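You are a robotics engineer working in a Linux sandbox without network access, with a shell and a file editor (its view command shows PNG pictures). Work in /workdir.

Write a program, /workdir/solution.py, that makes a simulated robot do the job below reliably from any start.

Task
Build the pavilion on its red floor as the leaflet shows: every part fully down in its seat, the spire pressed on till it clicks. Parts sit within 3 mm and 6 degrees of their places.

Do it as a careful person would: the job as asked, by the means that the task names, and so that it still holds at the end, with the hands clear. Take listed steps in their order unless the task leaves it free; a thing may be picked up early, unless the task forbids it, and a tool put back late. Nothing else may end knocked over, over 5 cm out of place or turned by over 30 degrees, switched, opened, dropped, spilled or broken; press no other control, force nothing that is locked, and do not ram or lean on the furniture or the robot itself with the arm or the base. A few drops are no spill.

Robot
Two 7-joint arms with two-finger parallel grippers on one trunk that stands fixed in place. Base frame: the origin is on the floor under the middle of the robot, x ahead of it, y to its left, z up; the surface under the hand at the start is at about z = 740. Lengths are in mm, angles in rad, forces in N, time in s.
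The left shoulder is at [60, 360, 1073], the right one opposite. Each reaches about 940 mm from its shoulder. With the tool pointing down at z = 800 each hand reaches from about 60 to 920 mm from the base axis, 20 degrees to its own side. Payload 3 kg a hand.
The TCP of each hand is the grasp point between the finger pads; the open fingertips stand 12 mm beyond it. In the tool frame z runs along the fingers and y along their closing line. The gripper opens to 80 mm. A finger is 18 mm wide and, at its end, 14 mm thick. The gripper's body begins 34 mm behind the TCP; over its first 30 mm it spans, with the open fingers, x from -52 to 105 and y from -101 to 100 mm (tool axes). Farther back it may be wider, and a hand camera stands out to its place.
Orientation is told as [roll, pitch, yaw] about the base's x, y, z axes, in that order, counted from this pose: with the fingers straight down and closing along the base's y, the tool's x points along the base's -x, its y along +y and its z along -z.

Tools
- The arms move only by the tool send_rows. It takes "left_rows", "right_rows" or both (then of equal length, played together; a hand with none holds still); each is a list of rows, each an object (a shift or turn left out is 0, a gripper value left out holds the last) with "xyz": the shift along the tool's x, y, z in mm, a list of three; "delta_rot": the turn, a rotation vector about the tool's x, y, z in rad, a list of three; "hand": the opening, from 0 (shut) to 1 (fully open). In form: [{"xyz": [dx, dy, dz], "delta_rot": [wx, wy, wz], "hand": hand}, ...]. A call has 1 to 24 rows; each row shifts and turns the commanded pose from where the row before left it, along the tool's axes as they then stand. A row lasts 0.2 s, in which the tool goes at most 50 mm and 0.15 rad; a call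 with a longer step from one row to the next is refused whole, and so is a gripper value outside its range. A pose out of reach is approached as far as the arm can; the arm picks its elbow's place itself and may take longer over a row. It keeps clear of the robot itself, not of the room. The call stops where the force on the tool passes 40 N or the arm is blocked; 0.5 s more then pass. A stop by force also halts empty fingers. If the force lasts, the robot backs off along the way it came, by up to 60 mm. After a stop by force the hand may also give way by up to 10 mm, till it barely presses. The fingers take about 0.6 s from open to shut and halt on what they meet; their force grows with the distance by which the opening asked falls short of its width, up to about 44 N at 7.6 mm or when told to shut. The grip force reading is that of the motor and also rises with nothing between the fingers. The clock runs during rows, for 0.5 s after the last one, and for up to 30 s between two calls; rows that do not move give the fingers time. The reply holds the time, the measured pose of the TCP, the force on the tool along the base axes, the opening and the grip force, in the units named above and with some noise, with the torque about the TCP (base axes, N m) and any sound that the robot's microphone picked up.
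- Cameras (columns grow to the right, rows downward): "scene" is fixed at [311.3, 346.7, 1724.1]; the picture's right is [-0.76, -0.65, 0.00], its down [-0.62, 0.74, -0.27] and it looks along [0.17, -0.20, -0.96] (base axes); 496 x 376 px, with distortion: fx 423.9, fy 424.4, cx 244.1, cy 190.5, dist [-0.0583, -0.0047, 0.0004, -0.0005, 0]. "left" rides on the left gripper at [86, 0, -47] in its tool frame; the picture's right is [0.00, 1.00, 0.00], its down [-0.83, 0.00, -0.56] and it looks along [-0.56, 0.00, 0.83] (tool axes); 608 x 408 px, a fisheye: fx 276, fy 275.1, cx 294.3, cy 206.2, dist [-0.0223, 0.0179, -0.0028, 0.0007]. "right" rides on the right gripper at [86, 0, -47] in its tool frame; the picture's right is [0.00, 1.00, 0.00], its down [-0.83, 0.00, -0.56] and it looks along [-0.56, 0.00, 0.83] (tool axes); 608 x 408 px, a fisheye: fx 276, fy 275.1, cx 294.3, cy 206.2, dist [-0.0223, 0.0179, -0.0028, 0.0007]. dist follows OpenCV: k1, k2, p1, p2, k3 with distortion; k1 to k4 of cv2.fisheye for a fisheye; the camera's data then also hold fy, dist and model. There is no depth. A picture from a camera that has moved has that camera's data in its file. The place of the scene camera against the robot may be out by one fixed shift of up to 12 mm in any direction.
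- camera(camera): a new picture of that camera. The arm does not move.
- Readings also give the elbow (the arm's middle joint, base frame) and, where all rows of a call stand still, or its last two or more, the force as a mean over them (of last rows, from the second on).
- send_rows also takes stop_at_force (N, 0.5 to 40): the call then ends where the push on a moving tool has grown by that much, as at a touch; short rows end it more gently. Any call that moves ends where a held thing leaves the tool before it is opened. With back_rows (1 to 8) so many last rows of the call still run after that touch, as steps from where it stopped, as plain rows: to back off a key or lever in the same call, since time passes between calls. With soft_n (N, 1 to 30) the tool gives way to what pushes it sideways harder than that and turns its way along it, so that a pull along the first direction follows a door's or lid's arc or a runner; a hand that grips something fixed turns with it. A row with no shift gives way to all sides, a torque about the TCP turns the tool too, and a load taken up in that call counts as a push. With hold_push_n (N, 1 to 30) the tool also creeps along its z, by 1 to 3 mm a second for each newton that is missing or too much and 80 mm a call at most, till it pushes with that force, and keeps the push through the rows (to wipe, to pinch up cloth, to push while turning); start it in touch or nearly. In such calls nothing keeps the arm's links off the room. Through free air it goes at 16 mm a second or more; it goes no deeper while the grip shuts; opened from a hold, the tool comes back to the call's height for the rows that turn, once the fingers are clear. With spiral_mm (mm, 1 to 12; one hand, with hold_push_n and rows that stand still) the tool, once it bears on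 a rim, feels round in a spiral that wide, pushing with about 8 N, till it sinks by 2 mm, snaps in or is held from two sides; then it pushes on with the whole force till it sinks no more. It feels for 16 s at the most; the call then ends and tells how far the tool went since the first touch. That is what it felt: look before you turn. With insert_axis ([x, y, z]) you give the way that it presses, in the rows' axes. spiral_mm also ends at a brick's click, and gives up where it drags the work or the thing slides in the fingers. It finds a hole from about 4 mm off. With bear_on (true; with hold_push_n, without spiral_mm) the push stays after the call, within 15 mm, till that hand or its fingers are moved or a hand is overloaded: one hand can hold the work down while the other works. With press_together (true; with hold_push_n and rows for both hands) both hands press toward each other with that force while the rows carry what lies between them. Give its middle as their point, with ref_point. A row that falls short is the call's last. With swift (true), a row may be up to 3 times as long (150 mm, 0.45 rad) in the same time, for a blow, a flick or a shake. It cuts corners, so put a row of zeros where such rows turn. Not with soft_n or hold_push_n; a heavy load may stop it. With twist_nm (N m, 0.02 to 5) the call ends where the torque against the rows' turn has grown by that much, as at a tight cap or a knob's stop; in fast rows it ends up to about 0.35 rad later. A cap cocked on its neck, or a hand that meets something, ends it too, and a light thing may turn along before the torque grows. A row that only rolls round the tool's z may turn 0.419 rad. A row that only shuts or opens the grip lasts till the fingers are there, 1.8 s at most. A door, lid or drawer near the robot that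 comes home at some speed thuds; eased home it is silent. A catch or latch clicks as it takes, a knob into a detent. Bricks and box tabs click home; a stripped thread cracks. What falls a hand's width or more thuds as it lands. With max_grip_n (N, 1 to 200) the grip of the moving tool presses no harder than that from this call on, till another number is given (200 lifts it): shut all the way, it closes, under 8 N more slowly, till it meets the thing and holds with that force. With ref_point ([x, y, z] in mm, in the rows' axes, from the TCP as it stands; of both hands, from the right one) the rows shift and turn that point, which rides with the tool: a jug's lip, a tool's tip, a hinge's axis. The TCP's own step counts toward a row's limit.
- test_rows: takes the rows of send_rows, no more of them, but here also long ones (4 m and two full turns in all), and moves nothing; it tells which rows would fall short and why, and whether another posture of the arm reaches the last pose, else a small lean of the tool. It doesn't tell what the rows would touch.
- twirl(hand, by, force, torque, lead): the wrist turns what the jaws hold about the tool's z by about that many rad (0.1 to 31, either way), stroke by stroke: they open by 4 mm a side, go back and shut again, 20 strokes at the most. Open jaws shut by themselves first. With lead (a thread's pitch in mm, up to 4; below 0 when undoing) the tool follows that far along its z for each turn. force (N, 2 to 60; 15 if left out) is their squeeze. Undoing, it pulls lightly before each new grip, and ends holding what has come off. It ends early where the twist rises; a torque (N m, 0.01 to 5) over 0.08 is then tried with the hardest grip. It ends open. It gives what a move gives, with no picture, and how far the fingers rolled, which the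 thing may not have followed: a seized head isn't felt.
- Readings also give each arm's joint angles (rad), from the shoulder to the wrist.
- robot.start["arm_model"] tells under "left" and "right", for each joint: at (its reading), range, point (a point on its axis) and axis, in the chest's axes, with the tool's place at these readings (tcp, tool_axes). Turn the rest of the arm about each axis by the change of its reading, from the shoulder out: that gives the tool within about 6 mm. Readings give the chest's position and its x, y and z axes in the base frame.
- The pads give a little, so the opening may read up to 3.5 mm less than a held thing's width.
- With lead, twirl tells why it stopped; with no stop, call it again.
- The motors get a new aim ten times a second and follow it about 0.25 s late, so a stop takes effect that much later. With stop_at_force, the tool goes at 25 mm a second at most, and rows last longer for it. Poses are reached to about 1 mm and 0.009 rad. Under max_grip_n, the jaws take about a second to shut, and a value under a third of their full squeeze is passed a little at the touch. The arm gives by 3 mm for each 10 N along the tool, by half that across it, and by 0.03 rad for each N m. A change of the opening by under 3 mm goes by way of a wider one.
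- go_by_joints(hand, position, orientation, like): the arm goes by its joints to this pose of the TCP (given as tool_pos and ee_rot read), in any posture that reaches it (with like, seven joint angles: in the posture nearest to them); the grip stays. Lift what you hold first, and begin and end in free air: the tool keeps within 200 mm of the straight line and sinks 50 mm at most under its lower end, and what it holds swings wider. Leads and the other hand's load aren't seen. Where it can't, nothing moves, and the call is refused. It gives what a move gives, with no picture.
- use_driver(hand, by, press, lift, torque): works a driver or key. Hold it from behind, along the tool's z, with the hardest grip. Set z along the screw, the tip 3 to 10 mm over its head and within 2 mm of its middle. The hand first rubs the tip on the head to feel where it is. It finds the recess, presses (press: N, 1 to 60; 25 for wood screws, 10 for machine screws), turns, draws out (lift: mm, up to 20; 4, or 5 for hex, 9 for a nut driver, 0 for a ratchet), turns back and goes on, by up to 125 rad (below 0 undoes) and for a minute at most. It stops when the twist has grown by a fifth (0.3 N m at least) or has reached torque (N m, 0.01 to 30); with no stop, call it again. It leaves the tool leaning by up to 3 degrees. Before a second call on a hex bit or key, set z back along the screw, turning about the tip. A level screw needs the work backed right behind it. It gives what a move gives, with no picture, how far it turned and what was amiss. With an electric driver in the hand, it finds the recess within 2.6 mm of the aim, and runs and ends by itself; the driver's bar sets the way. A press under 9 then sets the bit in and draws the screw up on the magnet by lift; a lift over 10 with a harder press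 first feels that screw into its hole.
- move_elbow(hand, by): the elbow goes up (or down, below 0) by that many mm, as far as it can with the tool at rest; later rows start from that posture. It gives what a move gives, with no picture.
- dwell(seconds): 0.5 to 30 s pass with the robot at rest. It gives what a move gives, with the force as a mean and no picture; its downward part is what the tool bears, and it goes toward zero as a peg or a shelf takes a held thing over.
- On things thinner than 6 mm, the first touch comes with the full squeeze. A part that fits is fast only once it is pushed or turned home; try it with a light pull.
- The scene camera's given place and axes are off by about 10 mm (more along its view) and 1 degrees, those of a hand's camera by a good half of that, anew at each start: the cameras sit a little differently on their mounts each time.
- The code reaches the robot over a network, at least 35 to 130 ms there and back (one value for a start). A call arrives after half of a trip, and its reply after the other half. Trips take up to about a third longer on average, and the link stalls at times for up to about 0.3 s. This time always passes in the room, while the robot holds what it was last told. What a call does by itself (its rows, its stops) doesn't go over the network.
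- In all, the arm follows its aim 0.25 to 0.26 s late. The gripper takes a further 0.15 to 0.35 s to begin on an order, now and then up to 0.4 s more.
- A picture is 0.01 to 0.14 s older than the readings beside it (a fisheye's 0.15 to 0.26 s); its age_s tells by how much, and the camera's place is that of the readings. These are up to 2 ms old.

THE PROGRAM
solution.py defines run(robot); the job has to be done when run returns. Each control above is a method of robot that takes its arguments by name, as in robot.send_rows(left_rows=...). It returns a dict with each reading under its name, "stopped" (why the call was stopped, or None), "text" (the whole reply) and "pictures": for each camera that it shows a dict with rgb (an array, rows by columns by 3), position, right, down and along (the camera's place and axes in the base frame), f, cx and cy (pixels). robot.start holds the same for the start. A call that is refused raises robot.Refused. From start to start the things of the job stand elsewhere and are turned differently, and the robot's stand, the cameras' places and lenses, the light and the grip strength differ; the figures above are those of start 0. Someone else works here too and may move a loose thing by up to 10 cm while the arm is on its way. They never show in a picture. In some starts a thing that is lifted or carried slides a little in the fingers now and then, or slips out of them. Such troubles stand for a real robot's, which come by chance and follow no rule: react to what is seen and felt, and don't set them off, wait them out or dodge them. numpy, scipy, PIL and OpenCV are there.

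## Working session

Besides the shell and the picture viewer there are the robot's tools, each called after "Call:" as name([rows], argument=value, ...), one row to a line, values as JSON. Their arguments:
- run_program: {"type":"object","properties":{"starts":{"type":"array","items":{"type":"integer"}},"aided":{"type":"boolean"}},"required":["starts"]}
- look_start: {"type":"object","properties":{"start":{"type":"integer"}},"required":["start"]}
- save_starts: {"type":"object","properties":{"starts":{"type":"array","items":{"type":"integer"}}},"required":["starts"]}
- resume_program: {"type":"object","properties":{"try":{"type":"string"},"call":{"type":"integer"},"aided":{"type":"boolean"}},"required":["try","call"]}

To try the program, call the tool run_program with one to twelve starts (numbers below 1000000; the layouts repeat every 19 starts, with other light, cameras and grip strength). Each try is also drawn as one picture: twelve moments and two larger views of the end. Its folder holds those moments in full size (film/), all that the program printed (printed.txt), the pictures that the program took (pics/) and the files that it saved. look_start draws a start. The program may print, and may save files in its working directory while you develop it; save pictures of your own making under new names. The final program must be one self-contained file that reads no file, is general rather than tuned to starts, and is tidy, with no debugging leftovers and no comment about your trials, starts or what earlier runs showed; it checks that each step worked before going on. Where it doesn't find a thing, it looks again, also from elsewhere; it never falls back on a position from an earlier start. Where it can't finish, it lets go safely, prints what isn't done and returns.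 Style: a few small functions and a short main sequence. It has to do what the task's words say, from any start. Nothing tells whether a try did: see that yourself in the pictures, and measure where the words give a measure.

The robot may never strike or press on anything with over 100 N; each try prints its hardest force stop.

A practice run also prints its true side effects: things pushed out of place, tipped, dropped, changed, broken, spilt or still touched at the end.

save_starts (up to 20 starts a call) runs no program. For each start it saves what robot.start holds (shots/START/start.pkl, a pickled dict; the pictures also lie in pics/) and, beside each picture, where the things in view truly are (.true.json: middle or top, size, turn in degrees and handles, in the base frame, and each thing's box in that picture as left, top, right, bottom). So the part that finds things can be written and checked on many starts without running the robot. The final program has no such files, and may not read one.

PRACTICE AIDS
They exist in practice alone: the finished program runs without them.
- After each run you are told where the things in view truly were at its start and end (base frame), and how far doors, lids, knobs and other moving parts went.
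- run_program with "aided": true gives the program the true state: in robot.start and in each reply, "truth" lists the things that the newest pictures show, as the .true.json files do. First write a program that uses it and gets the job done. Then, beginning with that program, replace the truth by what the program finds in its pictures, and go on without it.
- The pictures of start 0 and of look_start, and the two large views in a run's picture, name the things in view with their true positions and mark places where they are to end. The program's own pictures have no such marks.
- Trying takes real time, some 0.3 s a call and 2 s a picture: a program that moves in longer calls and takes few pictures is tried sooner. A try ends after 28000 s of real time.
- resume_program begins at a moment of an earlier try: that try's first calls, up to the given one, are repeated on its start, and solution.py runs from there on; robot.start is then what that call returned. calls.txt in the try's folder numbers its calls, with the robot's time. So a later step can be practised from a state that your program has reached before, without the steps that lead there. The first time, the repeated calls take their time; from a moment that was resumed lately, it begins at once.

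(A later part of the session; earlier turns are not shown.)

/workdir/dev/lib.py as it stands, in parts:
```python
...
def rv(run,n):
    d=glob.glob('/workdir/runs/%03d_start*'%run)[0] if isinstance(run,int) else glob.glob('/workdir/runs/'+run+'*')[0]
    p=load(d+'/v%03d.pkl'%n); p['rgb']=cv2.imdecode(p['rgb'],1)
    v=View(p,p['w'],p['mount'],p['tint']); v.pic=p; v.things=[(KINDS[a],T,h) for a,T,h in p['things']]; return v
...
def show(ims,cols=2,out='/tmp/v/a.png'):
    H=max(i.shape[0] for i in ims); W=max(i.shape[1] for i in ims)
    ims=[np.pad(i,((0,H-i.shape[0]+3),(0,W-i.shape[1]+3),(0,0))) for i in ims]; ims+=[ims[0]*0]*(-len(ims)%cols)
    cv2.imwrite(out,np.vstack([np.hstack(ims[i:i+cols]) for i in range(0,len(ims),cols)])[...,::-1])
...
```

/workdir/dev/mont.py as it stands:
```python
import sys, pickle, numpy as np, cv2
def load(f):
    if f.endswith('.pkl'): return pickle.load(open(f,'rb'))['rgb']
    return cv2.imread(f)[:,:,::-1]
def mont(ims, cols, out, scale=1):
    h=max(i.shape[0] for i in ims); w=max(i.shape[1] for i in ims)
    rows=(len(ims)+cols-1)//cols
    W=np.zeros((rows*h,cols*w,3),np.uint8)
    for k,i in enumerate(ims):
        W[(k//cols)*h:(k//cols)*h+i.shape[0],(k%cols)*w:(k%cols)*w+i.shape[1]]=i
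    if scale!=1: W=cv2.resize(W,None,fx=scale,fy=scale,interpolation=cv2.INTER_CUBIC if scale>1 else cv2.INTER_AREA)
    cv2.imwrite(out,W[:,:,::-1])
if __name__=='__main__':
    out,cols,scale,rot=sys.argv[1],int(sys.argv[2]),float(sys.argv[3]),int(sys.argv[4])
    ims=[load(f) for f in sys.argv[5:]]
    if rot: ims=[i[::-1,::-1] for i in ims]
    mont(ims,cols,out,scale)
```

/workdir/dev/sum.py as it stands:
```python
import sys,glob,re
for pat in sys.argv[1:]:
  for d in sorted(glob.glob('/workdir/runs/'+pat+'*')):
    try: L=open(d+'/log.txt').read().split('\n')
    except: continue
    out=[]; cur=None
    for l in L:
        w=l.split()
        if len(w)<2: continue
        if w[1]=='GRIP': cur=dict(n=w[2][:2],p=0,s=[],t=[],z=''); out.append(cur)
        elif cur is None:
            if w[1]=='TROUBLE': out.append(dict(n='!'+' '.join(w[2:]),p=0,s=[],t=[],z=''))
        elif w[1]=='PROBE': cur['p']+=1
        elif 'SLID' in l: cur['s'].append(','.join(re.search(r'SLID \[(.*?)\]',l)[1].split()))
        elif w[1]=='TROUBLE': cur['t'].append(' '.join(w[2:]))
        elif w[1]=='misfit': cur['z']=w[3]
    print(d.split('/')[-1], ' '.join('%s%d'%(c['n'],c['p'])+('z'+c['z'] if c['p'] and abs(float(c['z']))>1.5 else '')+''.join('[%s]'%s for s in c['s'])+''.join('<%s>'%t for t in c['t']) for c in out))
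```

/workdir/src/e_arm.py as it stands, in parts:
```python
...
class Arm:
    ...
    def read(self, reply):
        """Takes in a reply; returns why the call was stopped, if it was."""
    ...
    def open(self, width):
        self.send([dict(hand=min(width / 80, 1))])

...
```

Call:
run_program(starts=[57,59,76,77,78,79,80,81,82,83,84,85])

```text
start 57: the program ran to its end; ended at 612 s after 337 calls; force stops 0; side effects: none; picture: runs/029_start57/film.png
truly, at the start (base frame, mm): pavilion floor middle [445.0, 219.0, 754.0], turned -13.0 degrees; foam pillar middle [557.0, 453.0, 811.0], turned -90.0 degrees; foam pillar middle [557.0, 381.0, 811.0], turned -90.0 degrees; foam pillar middle [667.0, 453.0, 811.0], turned -90.0 degrees; foam pillar middle [667.0, 381.0, 811.0], turned -90.0 degrees; foam railing middle [472.0, 452.0, 776.0], turned -90.0 degrees; foam railing middle [472.0, 380.0, 776.0], turned -90.0 degrees; flower urn middle [609.0, 89.0, 776.0], turned 125.0 degrees; pavilion roof middle [409.0, 16.0, 763.0], turned -98.0 degrees; onion dome middle [403.0, -127.0, 770.0], turned -92.0 degrees; spire middle [563.0, -61.0, 758.0], turned -49.0 degrees; drying block middle [557.0, 417.0, 751.0], turned -90.0 degrees; foam ladybird middle [457.0, -285.0, 749.0], turned -90.0 degrees
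truly, at the end (base frame, mm): pavilion floor middle [447.0, 219.0, 754.0], turned -13.0 degrees; foam pillar middle [510.0, 257.0, 816.0], turned 77.0 degrees; foam pillar middle [384.0, 180.0, 816.0], turned -103.0 degrees; foam pillar middle [408.0, 280.0, 816.0], turned 167.0 degrees; foam pillar middle [486.0, 157.0, 816.0], turned -103.0 degrees; foam railing middle [497.0, 206.0, 781.0], turned 167.0 degrees; flower urn middle [447.0, 219.0, 789.0], turned 127.0 degrees; pavilion roof middle [447.0, 218.0, 891.0], turned -103.0 degrees; onion dome middle [448.0, 218.0, 932.0], turned -63.0 degrees; spire middle [448.0, 218.0, 970.0], turned -47.0 degrees; drying block middle [573.0, 403.0, 751.0], turned -86.0 degrees; clock stalk middle [455.0, -500.0, 787.0], turned -90.0 degrees; seed disc middle [457.0, -375.0, 746.0], turned -90.0 degrees; leaf pair middle [372.0, -300.0, 746.0], turned -96.0 degrees; foam ladybird middle [457.0, -285.0, 749.0], turned -90.0 degrees
The pavilion is built.
END 611.5 337

start 59: the program ran to its end; ended at 608 s after 340 calls; force stops 0; side effects: none; picture: runs/029_start59/film.png
truly, at the start (base frame, mm): pavilion floor middle [650.0, 234.0, 754.0], turned -174.0 degrees; foam pillar middle [633.0, 502.0, 811.0], turned -123.0 degrees; foam pillar middle [594.0, 442.0, 811.0], turned -123.0 degrees; foam pillar middle [725.0, 442.0, 811.0], turned -123.0 degrees; foam pillar middle [686.0, 382.0, 811.0], turned -123.0 degrees; foam railing middle [562.0, 548.0, 776.0], turned -123.0 degrees; foam railing middle [523.0, 488.0, 776.0], turned -123.0 degrees; flower urn middle [461.0, 137.0, 776.0], turned 94.0 degrees; pavilion roof middle [721.0, 19.0, 763.0], turned -111.0 degrees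; onion dome middle [501.0, 7.0, 770.0], turned -140.0 degrees; spire middle [560.0, 72.0, 758.0], turned 116.0 degrees; drying block middle [613.0, 472.0, 751.0], turned -123.0 degrees; foam ladybird middle [557.0, -185.0, 749.0], turned -90.0 degrees; large petal ring middle [702.0, -190.0, 745.0], turned -82.0 degrees; leaf pair middle [472.0, -200.0, 746.0], turned -96.0 degrees; seed disc middle [557.0, -275.0, 746.0], turned -90.0 degrees
truly, at the end (base frame, mm): pavilion floor middle [651.0, 234.0, 754.0], turned -174.0 degrees; foam pillar middle [708.0, 187.0, 816.0], turned -84.0 degrees; foam pillar middle [594.0, 281.0, 816.0], turned -174.0 degrees; foam pillar middle [604.0, 177.0, 816.0], turned -174.0 degrees; foam pillar middle [697.0, 291.0, 816.0], turned -174.0 degrees; foam railing middle [703.0, 239.0, 781.0], turned 5.0 degrees; foam railing middle [599.0, 229.0, 781.0], turned -175.0 degrees; flower urn middle [650.0, 234.0, 789.0], turned 99.0 degrees; pavilion roof middle [650.0, 233.0, 891.0], turned -84.0 degrees; onion dome middle [651.0, 233.0, 932.0], turned -85.0 degrees; spire middle [651.0, 233.0, 970.0], turned 100.0 degrees; leaflet middle [909.0, 357.0, 873.0], turned -96.0 degrees; drying block middle [614.0, 472.0, 751.0], turned -123.0 degrees
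Trouble: the roof is not where it was
The pavilion is built.
END 608.4 340

start 76: the program ran to its end; ended at 601 s after 323 calls; force stops 0; side effects: none; picture: runs/029_start76/film.png
truly, at the start (base frame, mm): pavilion floor middle [445.0, 219.0, 754.0], turned -13.0 degrees; foam pillar middle [556.0, 453.0, 811.0], turned -90.0 degrees; foam pillar middle [557.0, 381.0, 811.0], turned -90.0 degrees; foam pillar middle [666.0, 454.0, 811.0], turned -90.0 degrees; foam pillar middle [667.0, 382.0, 811.0], turned -90.0 degrees; foam railing middle [471.0, 453.0, 776.0], turned -90.0 degrees; foam railing middle [472.0, 381.0, 776.0], turned -90.0 degrees; flower urn middle [609.0, 89.0, 776.0], turned 125.0 degrees; pavilion roof middle [409.0, 16.0, 763.0], turned -98.0 degrees; onion dome middle [403.0, -126.0, 770.0], turned -92.0 degrees; spire middle [563.0, -61.0, 758.0], turned -49.0 degrees; drying block middle [557.0, 417.0, 751.0], turned -90.0 degrees; leaflet middle [838.0, 245.0, 873.0], turned -93.0 degrees; foam ladybird middle [457.0, -285.0, 749.0], turned -90.0 degrees; large petal ring middle [602.0, -290.0, 745.0], turned -82.0 degrees; leaf pair middle [372.0, -300.0, 746.0], turned -96.0 degrees
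truly, at the end (base frame, mm): pavilion floor middle [444.0, 217.0, 754.0], turned -13.0 degrees; foam pillar middle [507.0, 256.0, 816.0], turned 77.0 degrees; foam pillar middle [382.0, 179.0, 816.0], turned -103.0 degrees; foam pillar middle [405.0, 280.0, 816.0], turned 167.0 degrees; foam pillar middle [483.0, 154.0, 816.0], turned -102.0 degrees; foam railing middle [495.0, 205.0, 781.0], turned 167.0 degrees; flower urn middle [445.0, 218.0, 789.0], turned 127.0 degrees; pavilion roof middle [444.0, 217.0, 891.0], turned -103.0 degrees; onion dome middle [444.0, 216.0, 932.0], turned -60.0 degrees; spire middle [444.0, 216.0, 970.0], turned -47.0 degrees; drying block middle [573.0, 403.0, 751.0], turned -86.0 degrees; clock stalk middle [455.0, -500.0, 787.0], turned -90.0 degrees; seed disc middle [457.0, -375.0, 746.0], turned -90.0 degrees; leaf pair middle [372.0, -300.0, 746.0], turned -96.0 degrees; foam ladybird middle [457.0, -285.0, 749.0], turned -90.0 degrees
The pavilion is built.
END 601.4 323

start 77: the program ran to its end; ended at 533 s after 350 calls; force stops 0; side effects: none; picture: runs/029_start77/film.png
truly, at the start (base frame, mm): pavilion floor middle [657.0, 224.0, 754.0], turned -142.0 degrees; foam pillar middle [627.0, 471.0, 811.0], turned -97.0 degrees; foam pillar middle [618.0, 400.0, 811.0], turned -97.0 degrees; foam pillar middle [736.0, 457.0, 811.0], turned -97.0 degrees; foam pillar middle [727.0, 386.0, 811.0], turned -97.0 degrees; foam railing middle [543.0, 482.0, 776.0], turned -97.0 degrees; foam railing middle [534.0, 410.0, 776.0], turned -97.0 degrees; flower urn middle [460.0, 260.0, 776.0], turned 124.0 degrees; pavilion roof middle [766.0, -31.0, 763.0], turned 86.0 degrees; onion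 dome middle [558.0, 55.0, 770.0], turned 79.0 degrees; spire middle [575.0, -13.0, 758.0], turned 131.0 degrees; foam ladybird middle [557.0, -235.0, 749.0], turned -90.0 degrees; drying block middle [623.0, 435.0, 751.0], turned -97.0 degrees; large petal ring middle [702.0, -240.0, 745.0], turned -82.0 degrees; leaf pair middle [472.0, -250.0, 746.0], turned -96.0 degrees; seed disc middle [557.0, -325.0, 746.0], turned -90.0 degrees
truly, at the end (base frame, mm): pavilion floor middle [658.0, 224.0, 754.0], turned -143.0 degrees; foam pillar middle [731.0, 214.0, 816.0], turned -53.0 degrees; foam pillar middle [585.0, 234.0, 816.0], turned -53.0 degrees; foam pillar middle [648.0, 151.0, 816.0], turned -53.0 degrees; foam pillar middle [668.0, 297.0, 816.0], turned -53.0 degrees; foam railing middle [699.0, 256.0, 781.0], turned -142.0 degrees; foam railing middle [617.0, 192.0, 781.0], turned -143.0 degrees; flower urn middle [658.0, 224.0, 789.0], turned 119.0 degrees; pavilion roof middle [658.0, 222.0, 891.0], turned 37.0 degrees; onion dome middle [659.0, 222.0, 932.0], turned 115.0 degrees; spire middle [659.0, 222.0, 970.0], turned 123.0 degrees; leaflet middle [936.0, 314.0, 873.0], turned -103.0 degrees; drying block middle [623.0, 435.0, 751.0], turned -97.0 degrees; clock stalk middle [555.0, -450.0, 787.0], turned -90.0 degrees
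The pavilion is built.
END 532.9 350

start 78: the program ran to its end; ended at 939 s after 287 calls; force stops 0; side effects: none; picture: runs/029_start78/film.png
truly, at the start (base frame, mm): pavilion floor middle [650.0, 233.0, 754.0], turned -174.0 degrees; foam pillar middle [633.0, 502.0, 811.0], turned -123.0 degrees; foam pillar middle [594.0, 441.0, 811.0], turned -123.0 degrees; foam pillar middle [726.0, 442.0, 811.0], turned -123.0 degrees; foam pillar middle [686.0, 381.0, 811.0], turned -123.0 degrees; foam railing middle [562.0, 548.0, 776.0], turned -123.0 degrees; foam railing middle [523.0, 488.0, 776.0], turned -123.0 degrees; flower urn middle [461.0, 137.0, 776.0], turned 94.0 degrees; pavilion roof middle [721.0, 18.0, 763.0], turned -111.0 degrees; onion dome middle [501.0, 6.0, 770.0], turned -140.0 degrees; spire middle [560.0, 72.0, 758.0], turned 116.0 degrees; drying block middle [614.0, 472.0, 751.0], turned -123.0 degrees; foam ladybird middle [557.0, -185.0, 749.0], turned -90.0 degrees; large petal ring middle [702.0, -190.0, 745.0], turned -82.0 degrees; leaf pair middle [472.0, -200.0, 746.0], turned -96.0 degrees
truly, at the end (base frame, mm): pavilion floor middle [649.0, 233.0, 754.0], turned -174.0 degrees; foam pillar middle [633.0, 502.0, 811.0], turned -123.0 degrees; foam pillar middle [594.0, 441.0, 811.0], turned -123.0 degrees; foam pillar middle [726.0, 442.0, 811.0], turned -123.0 degrees; foam pillar middle [517.0, 300.0, 752.0], turned 112.0 degrees; foam railing middle [701.0, 238.0, 781.0], turned 5.0 degrees; foam railing middle [597.0, 227.0, 781.0], turned -174.0 degrees; flower urn middle [649.0, 233.0, 789.0], turned 70.0 degrees; pavilion roof middle [721.0, 18.0, 763.0], turned -111.0 degrees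; onion dome middle [501.0, 6.0, 770.0], turned -140.0 degrees; spire middle [560.0, 72.0, 758.0], turned 116.0 degrees; drying block middle [614.0, 472.0, 751.0], turned -123.0 degrees; leaflet middle [909.0, 356.0, 873.0], turned -96.0 degrees
Trouble: the pillar does not sit right
Trouble: the hand has no room for the pillar
Trouble: the hand has no room for the pillar
Trouble: the hand has no room for the pillar
Trouble: the hand has no room for the pillar
Trouble: the hand has no room for the pillar
Trouble: the hand has no room for the pillar
Trouble: the hand has no room for the pillar
Not done: the pillar and what follows it are not in place
END 939.4 287

start 79: the program ran to its end; ended at 509 s after 314 calls; force stops 0; side effects: none; picture: runs/029_start79/film.png
truly, at the start (base frame, mm): pavilion floor middle [694.0, 172.0, 754.0], turned -87.0 degrees; foam pillar middle [575.0, 438.0, 811.0], turned -80.0 degrees; foam pillar middle [587.0, 367.0, 811.0], turned -80.0 degrees; foam pillar middle [683.0, 458.0, 811.0], turned -80.0 degrees; foam pillar middle [696.0, 387.0, 811.0], turned -80.0 degrees; foam railing middle [491.0, 423.0, 776.0], turned -80.0 degrees; foam railing middle [504.0, 352.0, 776.0], turned -80.0 degrees; flower urn middle [493.0, 24.0, 776.0], turned 44.0 degrees; pavilion roof middle [696.0, -68.0, 763.0], turned -115.0 degrees; onion dome middle [564.0, 231.0, 770.0], turned -87.0 degrees; spire middle [554.0, 128.0, 758.0], turned -40.0 degrees; drying block middle [581.0, 403.0, 751.0], turned -80.0 degrees; foam ladybird middle [557.0, -285.0, 749.0], turned -90.0 degrees; large petal ring middle [702.0, -290.0, 745.0], turned -82.0 degrees; leaf pair middle [472.0, -300.0, 746.0], turned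 -96.0 degrees; leaflet middle [947.0, 147.0, 873.0], turned -92.0 degrees
truly, at the end (base frame, mm): pavilion floor middle [695.0, 172.0, 754.0], turned -87.0 degrees; foam pillar middle [749.0, 122.0, 816.0], turned -88.0 degrees; foam pillar middle [640.0, 221.0, 816.0], turned -87.0 degrees; foam pillar middle [745.0, 225.0, 816.0], turned 2.0 degrees; foam pillar middle [645.0, 117.0, 816.0], turned -87.0 degrees; foam railing middle [693.0, 224.0, 781.0], turned -87.0 degrees; foam railing middle [697.0, 120.0, 781.0], turned 92.0 degrees; flower urn middle [695.0, 172.0, 789.0], turned 47.0 degrees; pavilion roof middle [696.0, 171.0, 891.0], turned -87.0 degrees; onion dome middle [696.0, 171.0, 932.0], turned -40.0 degrees; spire middle [696.0, 171.0, 970.0], turned -37.0 degrees; leaflet middle [947.0, 147.0, 873.0], turned -92.0 degrees; drying block middle [581.0, 403.0, 751.0], turned -80.0 degrees; leaf pair middle [472.0, -300.0, 746.0], turned -96.0 degrees; clock stalk middle [555.0, -500.0, 787.0], turned -90.0 degrees; seed disc middle [557.0, -375.0, 746.0], turned -90.0 degrees
The pavilion is built.
END 508.5 314

start 80: the program ran to its end; ended at 948 s after 503 calls; force stops 0; side effects: none; picture: runs/029_start80/film.png
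truly, at the start (base frame, mm): pavilion floor middle [705.0, 204.0, 754.0], turned -80.0 degrees; foam pillar middle [696.0, 448.0, 811.0], turned -83.0 degrees; foam pillar middle [705.0, 377.0, 811.0], turned -83.0 degrees; foam pillar middle [806.0, 461.0, 811.0], turned -83.0 degrees; foam pillar middle [814.0, 390.0, 811.0], turned -83.0 degrees; foam railing middle [612.0, 438.0, 776.0], turned -83.0 degrees; foam railing middle [621.0, 366.0, 776.0], turned -83.0 degrees; flower urn middle [569.0, 141.0, 776.0], turned 104.0 degrees; pavilion roof middle [773.0, -32.0, 763.0], turned 49.0 degrees; onion dome middle [595.0, -197.0, 770.0], turned 177.0 degrees; spire middle [632.0, -17.0, 758.0], turned 140.0 degrees; leaf pair middle [522.0, -300.0, 746.0], turned -96.0 degrees; foam ladybird middle [607.0, -285.0, 749.0], turned -90.0 degrees; drying block middle [701.0, 412.0, 751.0], turned -83.0 degrees; seed disc middle [607.0, -375.0, 746.0], turned -90.0 degrees; large petal ring middle [752.0, -290.0, 745.0], turned -82.0 degrees
truly, at the end (base frame, mm): pavilion floor middle [705.0, 205.0, 754.0], turned -79.0 degrees; foam pillar middle [765.0, 163.0, 816.0], turned 10.0 degrees; foam pillar middle [644.0, 246.0, 816.0], turned -79.0 degrees; foam pillar middle [664.0, 143.0, 816.0], turned -79.0 degrees; foam railing middle [695.0, 256.0, 781.0], turned 101.0 degrees; foam railing middle [714.0, 154.0, 781.0], turned 101.0 degrees; flower urn middle [705.0, 205.0, 789.0], turned 100.0 degrees; pavilion roof middle [705.0, 204.0, 891.0], turned -79.0 degrees; onion dome middle [705.0, 204.0, 932.0], turned -124.0 degrees; spire middle [705.0, 204.0, 970.0], turned 135.0 degrees; drying block middle [701.0, 412.0, 751.0], turned -83.0 degrees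; leaflet middle [1006.0, 77.0, 873.0], turned -90.0 degrees
Trouble: the roof does not go into its seat
Trouble: the roof does not go into its seat
Trouble: the roof is not where it was
Trouble: the dome is not where it was
The pavilion is built.
END 948.0 502

start 81: the program ran to its end; ended at 613 s after 350 calls; force stops 0; side effects: none; picture: runs/029_start81/film.png
truly, at the start (base frame, mm): pavilion floor middle [711.0, 162.0, 754.0], turned 78.0 degrees; foam pillar middle [697.0, 441.0, 811.0], turned -100.0 degrees; foam pillar middle [684.0, 370.0, 811.0], turned -100.0 degrees; foam pillar middle [805.0, 421.0, 811.0], turned -100.0 degrees; foam pillar middle [792.0, 350.0, 811.0], turned -100.0 degrees; foam railing middle [613.0, 456.0, 776.0], turned -100.0 degrees; foam railing middle [600.0, 385.0, 776.0], turned -100.0 degrees; flower urn middle [567.0, -158.0, 776.0], turned -122.0 degrees; pavilion roof middle [750.0, -56.0, 763.0], turned -143.0 degrees; onion dome middle [582.0, -23.0, 770.0], turned -89.0 degrees; spire middle [501.0, 150.0, 758.0], turned 169.0 degrees; drying block middle [690.0, 405.0, 751.0], turned -100.0 degrees; foam ladybird middle [607.0, -285.0, 749.0], turned -90.0 degrees; large petal ring middle [752.0, -290.0, 745.0], turned -82.0 degrees; leaf pair middle [522.0, -300.0, 746.0], turned -96.0 degrees
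truly, at the end (base frame, mm): pavilion floor middle [712.0, 162.0, 754.0], turned 77.0 degrees; foam pillar middle [775.0, 201.0, 816.0], turned -103.0 degrees; foam pillar middle [650.0, 122.0, 816.0], turned -103.0 degrees; foam pillar middle [751.0, 99.0, 816.0], turned -103.0 degrees; foam pillar middle [673.0, 224.0, 816.0], turned -103.0 degrees; foam railing middle [723.0, 212.0, 781.0], turned -103.0 degrees; foam railing middle [701.0, 111.0, 781.0], turned -103.0 degrees; flower urn middle [713.0, 161.0, 789.0], turned -120.0 degrees; pavilion roof middle [713.0, 161.0, 891.0], turned -103.0 degrees; onion dome middle [713.0, 162.0, 932.0], turned -56.0 degrees; spire middle [713.0, 162.0, 970.0], turned 171.0 degrees; drying block middle [689.0, 392.0, 751.0], turned -97.0 degrees; leaflet middle [1023.0, 262.0, 873.0], turned -87.0 degrees
The pavilion is built.
END 612.7 350

start 82: the program ran to its end; ended at 668 s after 358 calls; force stops 0; side effects: none; picture: runs/029_start82/film.png
truly, at the start (base frame, mm): pavilion floor middle [630.0, 171.0, 754.0], turned -92.0 degrees; foam pillar middle [655.0, 397.0, 811.0], turned -102.0 degrees; foam pillar middle [640.0, 327.0, 811.0], turned -102.0 degrees; foam pillar middle [762.0, 375.0, 811.0], turned -102.0 degrees; foam pillar middle [748.0, 304.0, 811.0], turned -102.0 degrees; foam railing middle [571.0, 415.0, 776.0], turned -102.0 degrees; foam railing middle [557.0, 344.0, 776.0], turned -102.0 degrees; flower urn middle [445.0, 313.0, 776.0], turned -11.0 degrees; pavilion roof middle [746.0, -24.0, 763.0], turned -103.0 degrees; onion dome middle [472.0, 93.0, 770.0], turned 135.0 degrees; spire middle [586.0, -3.0, 758.0], turned 83.0 degrees; foam ladybird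 middle [557.0, -285.0, 749.0], turned -90.0 degrees; leaf pair middle [472.0, -300.0, 746.0], turned -96.0 degrees; drying block middle [647.0, 362.0, 751.0], turned -102.0 degrees; large petal ring middle [702.0, -290.0, 745.0], turned -82.0 degrees; seed disc middle [557.0, -375.0, 746.0], turned -90.0 degrees
truly, at the end (base frame, mm): pavilion floor middle [630.0, 171.0, 754.0], turned -92.0 degrees; foam pillar middle [684.0, 221.0, 816.0], turned -92.0 degrees; foam pillar middle [576.0, 120.0, 816.0], turned -92.0 degrees; foam pillar middle [680.0, 117.0, 816.0], turned -91.0 degrees; foam pillar middle [580.0, 225.0, 816.0], turned -93.0 degrees; foam railing middle [632.0, 223.0, 781.0], turned -92.0 degrees; foam railing middle [629.0, 118.0, 781.0], turned -92.0 degrees; flower urn middle [630.0, 171.0, 789.0], turned -11.0 degrees; pavilion roof middle [630.0, 170.0, 891.0], turned -92.0 degrees; onion dome middle [630.0, 169.0, 932.0], turned 163.0 degrees; spire middle [630.0, 169.0, 970.0], turned 82.0 degrees; drying block middle [649.0, 376.0, 751.0], turned -106.0 degrees; leaflet middle [961.0, 152.0, 873.0], turned -94.0 degrees; leaf pair middle [472.0, -300.0, 746.0], turned -96.0 degrees; clock stalk middle [555.0, -500.0, 787.0], turned -90.0 degrees; seed disc middle [557.0, -375.0, 746.0], turned -90.0 degrees
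Trouble: the roof is not where it was
The pavilion is built.
END 667.8 358

start 83: the program ran to its end; ended at 537 s after 314 calls; force stops 0; side effects: none; picture: runs/029_start83/film.png
truly, at the start (base frame, mm): pavilion floor middle [638.0, 260.0, 754.0], turned 19.0 degrees; foam pillar middle [529.0, 509.0, 811.0], turned -101.0 degrees; foam pillar middle [515.0, 439.0, 811.0], turned -101.0 degrees; foam pillar middle [637.0, 488.0, 811.0], turned -101.0 degrees; foam pillar middle [622.0, 417.0, 811.0], turned -101.0 degrees; foam railing middle [445.0, 526.0, 776.0], turned -101.0 degrees; foam railing middle [431.0, 455.0, 776.0], turned -101.0 degrees; flower urn middle [416.0, 257.0, 776.0], turned -36.0 degrees; pavilion roof middle [552.0, 49.0, 763.0], turned -71.0 degrees; onion dome middle [396.0, 63.0, 770.0], turned 92.0 degrees; spire middle [495.0, 253.0, 758.0], turned -140.0 degrees; drying block middle [522.0, 474.0, 751.0], turned -101.0 degrees; leaf pair middle [422.0, -200.0, 746.0], turned -96.0 degrees; foam ladybird middle [507.0, -185.0, 749.0], turned -90.0 degrees
truly, at the end (base frame, mm): pavilion floor middle [637.0, 258.0, 754.0], turned 18.0 degrees; foam pillar middle [703.0, 225.0, 816.0], turned -72.0 degrees; foam pillar middle [572.0, 291.0, 816.0], turned -73.0 degrees; foam pillar middle [605.0, 193.0, 816.0], turned -72.0 degrees; foam pillar middle [670.0, 323.0, 816.0], turned -71.0 degrees; foam railing middle [687.0, 275.0, 781.0], turned -161.0 degrees; foam railing middle [588.0, 241.0, 781.0], turned 18.0 degrees; flower urn middle [637.0, 258.0, 789.0], turned -34.0 degrees; pavilion roof middle [637.0, 257.0, 891.0], turned -72.0 degrees; onion dome middle [638.0, 257.0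, 932.0], turned 65.0 degrees; spire middle [638.0, 257.0, 970.0], turned -137.0 degrees; leaflet middle [899.0, 340.0, 873.0], turned -93.0 degrees; drying block middle [522.0, 474.0, 751.0], turned -101.0 degrees; clock stalk middle [505.0, -400.0, 787.0], turned -90.0 degrees
The pavilion is built.
END 537.0 314

start 84: the program ran to its end; ended at 1222 s after 573 calls; force stops 0; side effects: none; picture: runs/029_start84/film.png
truly, at the start (base frame, mm): pavilion floor middle [548.0, 227.0, 754.0], turned -93.0 degrees; foam pillar middle [520.0, 514.0, 811.0], turned -82.0 degrees; foam pillar middle [530.0, 443.0, 811.0], turned -82.0 degrees; foam pillar middle [629.0, 530.0, 811.0], turned -82.0 degrees; foam pillar middle [639.0, 458.0, 811.0], turned -82.0 degrees; foam railing middle [436.0, 502.0, 776.0], turned -82.0 degrees; foam railing middle [446.0, 430.0, 776.0], turned -82.0 degrees; flower urn middle [408.0, 326.0, 776.0], turned 114.0 degrees; pavilion roof middle [724.0, -8.0, 763.0], turned 171.0 degrees; onion dome middle [458.0, 17.0, 770.0], turned 115.0 degrees; spire middle [623.0, 114.0, 758.0], turned 58.0 degrees; drying block middle [525.0, 478.0, 751.0], turned -82.0 degrees; foam ladybird middle [507.0, -235.0, 749.0], turned -90.0 degrees; leaf pair middle [422.0, -250.0, 746.0], turned -96.0 degrees; large petal ring middle [652.0, -240.0, 745.0], turned -82.0 degrees
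truly, at the end (base frame, mm): pavilion floor middle [522.0, 199.0, 754.0], turned -93.0 degrees; foam pillar middle [571.0, 144.0, 816.0], turned -3.0 degrees; foam pillar middle [473.0, 254.0, 816.0], turned -93.0 degrees; foam pillar middle [571.0, 248.0, 817.0], turned -3.0 degrees; foam pillar middle [467.0, 149.0, 816.0], turned -93.0 degrees; foam railing middle [525.0, 250.0, 781.0], turned 87.0 degrees; foam railing middle [520.0, 147.0, 781.0], turned -93.0 degrees; flower urn middle [522.0, 198.0, 789.0], turned 113.0 degrees; pavilion roof middle [624.0, 237.0, 817.0], turned 95.0 degrees; onion dome middle [670.0, 215.0, 770.0], turned -3.0 degrees; spire middle [724.0, -8.0, 758.0], turned -29.0 degrees; large petal ring middle [652.0, -240.0, 745.0], turned -82.0 degrees; leaflet middle [925.0, 188.0, 873.0], turned -89.0 degrees; foam ladybird middle [507.0, -235.0, 749.0], turned -90.0 degrees; seed disc middle [507.0, -325.0, 746.0], turned -90.0 degrees; leaf pair middle [422.0, -250.0, 746.0], turned -96.0 degrees
Trouble: the arm was stopped on its way
Trouble: the hand has no room for the spire
Trouble: the hand has no room for the spire
Trouble: the hand has no room for the spire
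Trouble: the dome is not where it was
Trouble: the dome is not where it was
Trouble: the dome is not where it was
Trouble: the dome is not where it was
Trouble: the dome is not where it was
Not done: the spire and what follows it are not in place
END 1221.7 573

start 85: the program ran to its end; ended at 913 s after 467 calls; force stops 0; side effects: none; picture: runs/029_start85/film.png
truly, at the start (base frame, mm): pavilion floor middle [657.0, 228.0, 754.0], turned 147.0 degrees; foam pillar middle [710.0, 492.0, 811.0], turned -97.0 degrees; foam pillar middle [700.0, 421.0, 811.0], turned -97.0 degrees; foam pillar middle [819.0, 478.0, 811.0], turned -97.0 degrees; foam pillar middle [809.0, 407.0, 811.0], turned -97.0 degrees; foam railing middle [625.0, 503.0, 776.0], turned -97.0 degrees; foam railing middle [616.0, 432.0, 776.0], turned -97.0 degrees; flower urn middle [819.0, 271.0, 776.0], turned 36.0 degrees; pavilion roof middle [723.0, 18.0, 763.0], turned -83.0 degrees; onion dome middle [563.0, 20.0, 770.0], turned 102.0 degrees; spire middle [495.0, -96.0, 758.0], turned -168.0 degrees; drying block middle [705.0, 456.0, 751.0], turned -97.0 degrees; leaf pair middle [522.0, -250.0, 746.0], turned -96.0 degrees; foam ladybird middle [607.0, -235.0, 749.0], turned -90.0 degrees
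truly, at the end (base frame, mm): pavilion floor middle [658.0, 229.0, 754.0], turned 147.0 degrees; foam pillar middle [642.0, 301.0, 816.0], turned -123.0 degrees; foam pillar middle [673.0, 157.0, 816.0], turned -123.0 degrees; foam pillar middle [729.0, 244.0, 816.0], turned -123.0 degrees; foam pillar middle [586.0, 213.0, 816.0], turned -123.0 degrees; foam railing middle [614.0, 258.0, 781.0], turned -33.0 degrees; flower urn middle [658.0, 229.0, 789.0], turned 34.0 degrees; pavilion roof middle [658.0, 228.0, 891.0], turned -123.0 degrees; onion dome middle [659.0, 228.0, 932.0], turned 127.0 degrees; spire middle [659.0, 228.0, 970.0], turned -146.0 degrees; drying block middle [701.0, 435.0, 751.0], turned -93.0 degrees; leaflet middle [981.0, 153.0, 873.0], turned -93.0 degrees
Trouble: the arm was stopped on its way
Trouble: the dome slipped out of the fingers
The pavilion is built.
END 913.3 467
```

```bash
cd /workdir; python3 dev/sum.py 029 | cut -c1-330; grep -n -m1 -B32 -A14 TROUBLE runs/029_start78/log.txt | cut -c1-150
```

```text
029_start57 ur2z1.6[1.6,-0.,-1.2] ra0 ra1 ra1 pi1 pi1 pi1 pi1 ro1 do1 sp1
029_start59 ur1 ra1 ra1 pi1 pi1 pi1 pi1 ro0<the roof is not where it was> ro1 do1[1.4,-0.1,0.6] sp1
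029_start76 ur1[0.7,-0.,-0.1] ra0 ra1 ra1 pi1 pi1 pi1 pi1 ro1 do1 sp1
029_start77 ur1 ra1 ra1 pi1 pi1 pi2 pi2 ro8 do1 sp1
029_start78 ur1 ra1[0.4,-0.1,1.7] ra1 pi1[0.1,-0.5,3.]<the pillar does not sit right> pi0<the hand has no room for the pillar> pi0<the hand has no room for the pillar> pi0<the hand has no room for the pillar> pi0<the hand has no room for the pillar> pi0<the hand has no room for the pillar> pi0<the hand has no room for the pillar
029_start79 ur1 ra1 ra2 pi1 pi1 pi1 pi1 ro1 do1 sp1
029_start80 ur1 ra1 ra1 pi1 pi1 pi1 pi1 ro16<the roof does not go into its seat><the roof does not go into its seat> ro0<the roof is not where it was> ro1[1.,-0.8,-1.4] do0<the dome is not where it was> do1 sp1
029_start81 ur1 ra0 ra1 ra2 pi1 pi1 pi1[2.5,0.2,-1.] pi1 ro1 do1[1.1,-0.1,-0.4] sp1
029_start82 ur1 ra0 ra1 ra1 pi1 pi1 pi1[0.3,0.2,2.7] pi1[0.2,0.1,3.] ro0<the roof is not where it was> ro1 do1 sp1
029_start83 ur1 ra1 ra1 pi1 pi1 pi2 pi1 ro1 do1 sp1
029_start84 ur1 ra0 ra1 ra0<the arm was stopped on its way> ur0 ra1 pi1 pi1 pi2 pi1 ro1[0.1,0.3,5.1] do1 sp0<the hand has no room for the spire> sp0<the hand has no room for the spire> sp0<the hand has no room for the spire> sp0<the dome is not where it was> sp0<the dome is not where it was><the dome is not where it was> sp0<the
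029_start85 ur1 ra0 ra1 ra1 pi1 pi1 pi1 pi2 ro1 do0<the arm was stopped on its way> do0[1.4,-0.5,-1.6] do0[-0.8,1.4,-1.9] do0<the dome slipped out of the fingers> do1 sp1
86- 194   v37 held railing
87- 194   v37 spot floor 0.75 d [ 0.1 -0.1  0.   0.   0.  -0.1] [649.2 232.5 740. ]
88- 194   misfit 0.88 12.1 0.008 [-0.7 -0.4]
89- 196   v38 held railing
90- 196   v38 spot floor 0.75 d [-0.3 -0.1  0.   0.   0.   0. ] [649.  232.4 740. ]
91- 196   misfit 0.85 1.5 0.008 [-0.7 -0.4]
92- 199   PROBE F [0.7 0.5 0.1] [ 0.1 -0.1 -0.2]
93- 202   REPLY the force on the tool changed by a [] F [-0.1  0.1  1.2] w 9.7
94- 202   misfit 0.54 -0.2 0.007 [-0.5  0.3]
95- 205   v39 spot railing 1.00 d [-0.4  0.8  0.   0.   0.  -0.5] [700.3 238.3 753. ]
96- 205 GRIP pillar 0.1 at [686.6 381.3 748. ] tilt 0 h [-0.  0. 98.] yaw,pitch [102.1  -0.    0. ]
97- 210   swing [686.6 381.3 936. ] err 0.5
98- 210   v40 spot pillar 0.71 d [-0.3 -0.3  0.   0.   0.  -0.7] [686.3 381.  748. ]
99- 213   v41 spot pillar 0.83 d [-0.  0.  0.  0.  0.  1.] [686.3 381.  748. ]
100- 217   v42 spot pillar 0.91 d [ 0.  -0.1  0.   0.   0.  -0.1] [686.3 381.  748. ]
101- 222   closed 17.6 [ 0.2 -0.2  0.3]
102- 222   v43 spot pillar 0.93 d [-0.3  0.1  0.   0.   0.   0.4] [686.  381.1 748. ]
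103- 225   v44 held pillar SLID [ 0.1 -0.5  3. ] [0.3 0.6 0.1]
104- 228   swing [694.7 288.3 919.9] err 0.6
105- 228   v45 held pillar
106- 228   v45 spot floor 0.92 d [-0.8  0.6  0.   0.   0.   0. ] [648.2 233.  740. ]
107- 228   misfit 1.20 34.6 0.002 [ 0.7 -1. ]
108- 232   v46 held pillar
109- 232   v46 spot floor 0.91 d [-0.  -0.2  0.   0.   0.   0. ] [648.1 232.8 740. ]
110- 232   misfit 0.88 10.4 0.002 [ 0.8 -0.3]
111- 234   v47 held pillar
112- 234   v47 spot floor 0.87 d [-0.   0.1  0.   0.   0.  -0.1] [648.1 232.9 740. ]
113- 234   misfit 0.65 0.8 0.003 [ 0.6 -0.2]
114- 237   PROBE F [-0.3 -0.8  1.5] [-0.5 -1.3 -0.5]
115- 240   REPLY the force on the tool changed by a [] F [ 0.2 -0.4  0. ] w 17.6
116- 240   misfit 1.03 -0.6 0.003 [-0.2 -1. ]
117- 244   v48 spot pillar 0.21 d [ 9.  -6.   0.   0.   0.  -2.9] [703.7 283.9 753. ]
118: 244 TROUBLE the pillar does not sit right
119- 252   swing [ 480.  300. 1080.] err 0.2
120- 256   swing [ 480.  100. 1080.] err 0.9
121- 259   swing [ 480. -100. 1080.] err 0.8
122- 264   swing [ 560.  330. 1050.] err 1.4
123- 264 find floor True [648.6 233.0 740.0|0.0 0.0 5.6]
124- 264 find block True [613.7 471.6 740.0|-0.0 -0.0 -122.9]
125- 264 find roof True [720.8 18.7 740.0|0.0 0.0 69.3]
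126- 270   swing [445.6   6.3 899.8] err 0.5
127- 275   swing [500.6  61.3 899.8] err 0.7
128- 275 find dome True [500.6 6.4 740.0|0.0 0.0 0.8]
129- 275 find spire True [559.8 72.0 740.0|0.0 0.0 0.0]
130- 275   spots [[565.0, 323.0, 750.0]]
131- 306   swing [550.5 269.7 909.4] err 0.9
132- 310   swing [510.2 322.7 909.4] err 1.3
```

```bash
cd /workdir && cat > /tmp/a.py <<'E'
exec(open('/workdir/dev/lib.py').read())
ims=[]
for n in (45,47,48,49):
    v=rv('029_start78',n); ims.append(np.ascontiguousarray(v.pic['rgb'][::-1,::-1]))
show(ims)
E
python3 /tmp/a.py; ls runs/029_start78 | grep -v pkl; grep -n -E "^ *(1[3-9][0-9])" runs/029_start78/calls.txt | sed -n 1,30p | cut -c1-200
```

```text
calls.txt
film
film.png
log.txt
pics
printed.txt
solution.py
130:130 231.9 s send_rows
131:131 232.4 s camera
132:132 234.3 s send_rows
133:133 234.7 s camera
134:134 236.4 s send_rows
135:135 237.2 s send_rows
136:136 240.3 s send_rows
137:137 241.7 s send_rows
138:138 243.5 s send_rows
139:139 244.0 s camera
140:140 245.5 s send_rows
141:141 249.3 s send_rows
142:142 252.3 s go_by_joints
143:143 252.8 s camera
144:144 255.9 s go_by_joints
145:145 256.4 s camera
146:146 259.3 s go_by_joints
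147:147 259.8 s camera
148:148 263.6 s go_by_joints
149:149 264.1 s camera
150:150 270.5 s go_by_joints
151:151 271.0 s camera
152:152 274.8 s go_by_joints
153:153 275.3 s camera
154:154 306.0 s go_by_joints
155:155 306.5 s camera
156:156 310.1 s go_by_joints
157:157 310.6 s camera
158:158 314.3 s go_by_joints
159:159 314.8 s camera
```

View /tmp/v/a.png

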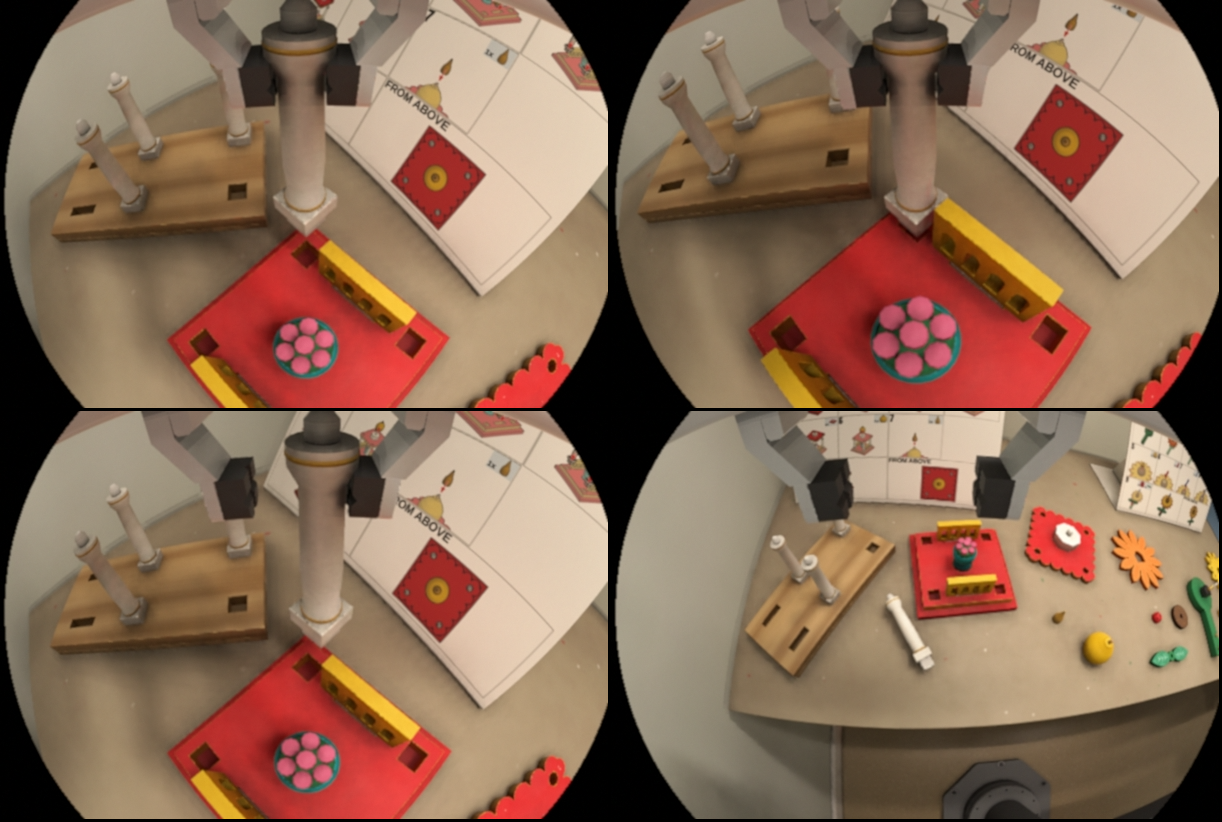

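```bash
cd /workdir && grep -n -B10 -A3 "arm was stopped" runs/029_start84/log.txt runs/029_start85/log.txt -h | cut -c1-190; grep -n -E "GRIP|ROOM|TROUBLE|SEEK|SET DOWN|REFUSED|leant|thud" runs/029_start84/log.txt | cut -c1-160 | sed -n 1,40p
```

```text
94- 289   swing [433.5 484.  866. ] err 0.8
95- 289   v41 spot railing 1.00 d [ 0.4  0.8  0.   0.   0.  -0.5] [433.8 484.9 748. ]
96- 292   v42 spot railing 0.96 d [-0.2  0.2  0.   0.   0.   0. ] [433.7 485.1 748. ]
97- 295   v43 spot railing 1.00 d [0.3 0.1 0.  0.  0.  0.4] [434.  485.1 748. ]
98- 299   closed 9.9 [-0.3 -0.1  1. ]
99- 299   v44 spot railing 0.98 d [ 0.2 -0.6  0.   0.   0.  -0.3] [434.2 484.5 748. ]
100- 302   v45 held railing
101- 306   swing [433.7 350.  854.6] err 0.8
102- 308   REPLY the held thing left the tool; the  [] F [ 0.8  1.2 -0.5] w 0.0
103- 308   swing [552.5 279.5 864.8] err 0.4
104: 308 TROUBLE the arm was stopped on its way
105- 318   swing [ 480.  300. 1080.] err 0.6
106- 322   swing [ 480.  100. 1080.] err 0.9
107- 325   swing [ 480. -100. 1080.] err 0.6
--
235- 483   swing [561.4  18.4 862. ] err 0.8
236- 483   v90 spot dome 0.80 d [ 0.  -0.2  0.   0.   0.  -0. ] [562.8  19.6 740. ]
237- 486   v91 spot dome 0.86 d [-0.3 -0.   0.   0.   0.  -0. ] [562.5  19.5 740. ]
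238- 490   v92 spot dome 0.88 d [-0.   0.1  0.   0.   0.  -0. ] [562.5  19.7 740. ]
239- 495   closed 53.5 [-0.5  0.4  0.1]
240- 495   v93 spot dome 0.85 d [-0.1 -0.3  0.   0.   0.  -0. ] [562.3  19.3 740. ]
241- 498   v94 held dome
242- 500   swing [561.7  18.  953.1] err 0.7
243- 503   REPLY the held thing left the tool; the  ['heard: thud'] F [-0.4  0.5 -0.1] w 19.4
244- 503   swing [658.4 227.1 987. ] err 0.5
245: 503 TROUBLE the arm was stopped on its way
246- 509   swing [ 480.  300. 1080.] err 1.0
247- 513   swing [ 480.  100. 1080.] err 1.2
248- 516   swing [ 480. -100. 1080.] err 0.9
20:  82 GRIP urn 0.7 at [408.5 325.7 740. ] tilt 0 h [-0.  0. 47.] yaw,pitch [-62.   11.5   0. ]
42: 129 ROOM [('block', array([ -0., -18.,   0.]))]
43: 129 GRIP railing 1.2 at [446.7 429.9 748. ] tilt 0 h [-0. -0. 47.] yaw,pitch [ 8.3 11.5  0. ]
64: 220 ROOM []
65: 220 GRIP railing 2.0 at [447.7 413.2 748. ] tilt 0 h [ 0.  0. 47.] yaw,pitch [11.5 11.5  0. ]
90: 279 ROOM []
91: 279 GRIP railing 2.6 at [433.5 484.  748. ] tilt 0 h [ 0.  0. 47.] yaw,pitch [11.4 11.5  0. ]
104: 308 TROUBLE the arm was stopped on its way
122: 374 SEEK railing [589.2 366.4 744.9] tilt 89
123: 374 ROOM [('floor', array([-19.8, -29.8,   0. ]))]
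124: 374 GRIP urn 0.1 at [549.7 227.6 753. ] tilt 0 h [ 0.  0. 47.] yaw,pitch [87. -0.  0.]
143: 450 ROOM []
144: 450 GRIP railing 7.9 at [589.1 366.1 745.6] tilt 89 h [-12.2  -0.1  47.3] yaw,pitch [-16.5  42.8  -0.3]
169: 497 GRIP pillar 0.1 at [531.4 430.2 748. ] tilt 0 h [ 0.  0. 98.] yaw,pitch [56.6 -0.   0. ]
195: 546 GRIP pillar 0.1 at [639.2 452.4 748. ] tilt 0 h [ 0. -0. 98.] yaw,pitch [56.6 -0.   0. ]
219: 589 GRIP pillar 0.0 at [516.9 500.7 748. ] tilt 0 h [ 0.  0. 98.] yaw,pitch [71.6 -0.   0. ]
249: 641 GRIP pillar 0.1 at [624.6 522.9 748. ] tilt 0 h [-0.  0. 98.] yaw,pitch [71.6 -0.   0. ]
273: 696 GRIP roof 0.1 at [724.   -8.6 740. ] tilt 0 h [ 0.  0. 29.] yaw,pitch [-9.1 -0.  -0. ]
296: 740 GRIP dome 0.6 at [458.3  17.1 740. ] tilt 0 h [ 1.4 -1.4 22.8] yaw,pitch [-50.5  34.4  -0. ]
321: 784 GRIP spire 112.7 at [622.3 114.  740. ] tilt 0 h [ 0.   0.  18.1] yaw,pitch [150.  -22.9   0. ]
322: 784 TROUBLE the hand has no room for the spire
338: 827 SEEK spire [622.9 113.6 740. ] tilt 0
339: 827 GRIP spire 107.1 at [622.9 113.6 740. ] tilt 0 h [ 0.   0.  18.1] yaw,pitch [150.  -22.9   0. ]
340: 827 TROUBLE the hand has no room for the spire
354: 875 SEEK spire [622.8 113.6 740. ] tilt 0
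355: 875 GRIP spire 109.6 at [622.8 113.6 740. ] tilt 0 h [ 0.  -0.  18.1] yaw,pitch [149.9 -22.9   0. ]
356: 875 TROUBLE the hand has no room for the spire
370: 924 SEEK spire [622.7 113.7 740. ] tilt 0
371: 924 GRIP spire 4.6 at [622.7 113.7 740. ] tilt 0 h [-0.   0.  18.1] yaw,pitch [146.2 -22.9   0. ]
374: 944   REPLY None ['heard: thud'] F [ 0.2 -0.9  0.3] w 37.4
385: 960 TROUBLE the dome is not where it was
400:1018 SET DOWN [724.2  -8.6 740. ]
401:1018 GRIP spire 0.9 at [724.2  -8.6 740. ] tilt 0 h [ 0.  -0.  15.5] yaw,pitch [ 0.1  0.  -0. ]
412:1044 TROUBLE the dome is not where it was
427:1086 TROUBLE the dome is not where it was
442:1140 SET DOWN [723.8  -9.  740. ]
443:1140 GRIP spire 0.9 at [723.8  -9.  740. ] tilt 0 h [-0.  -0.  15.5] yaw,pitch [ 0.2  0.  -0. ]
454:1163 TROUBLE the dome is not where it was
469:1206 TROUBLE the dome is not where it was
470:1206 TROUBLE the spire and what follows it are not in place
```

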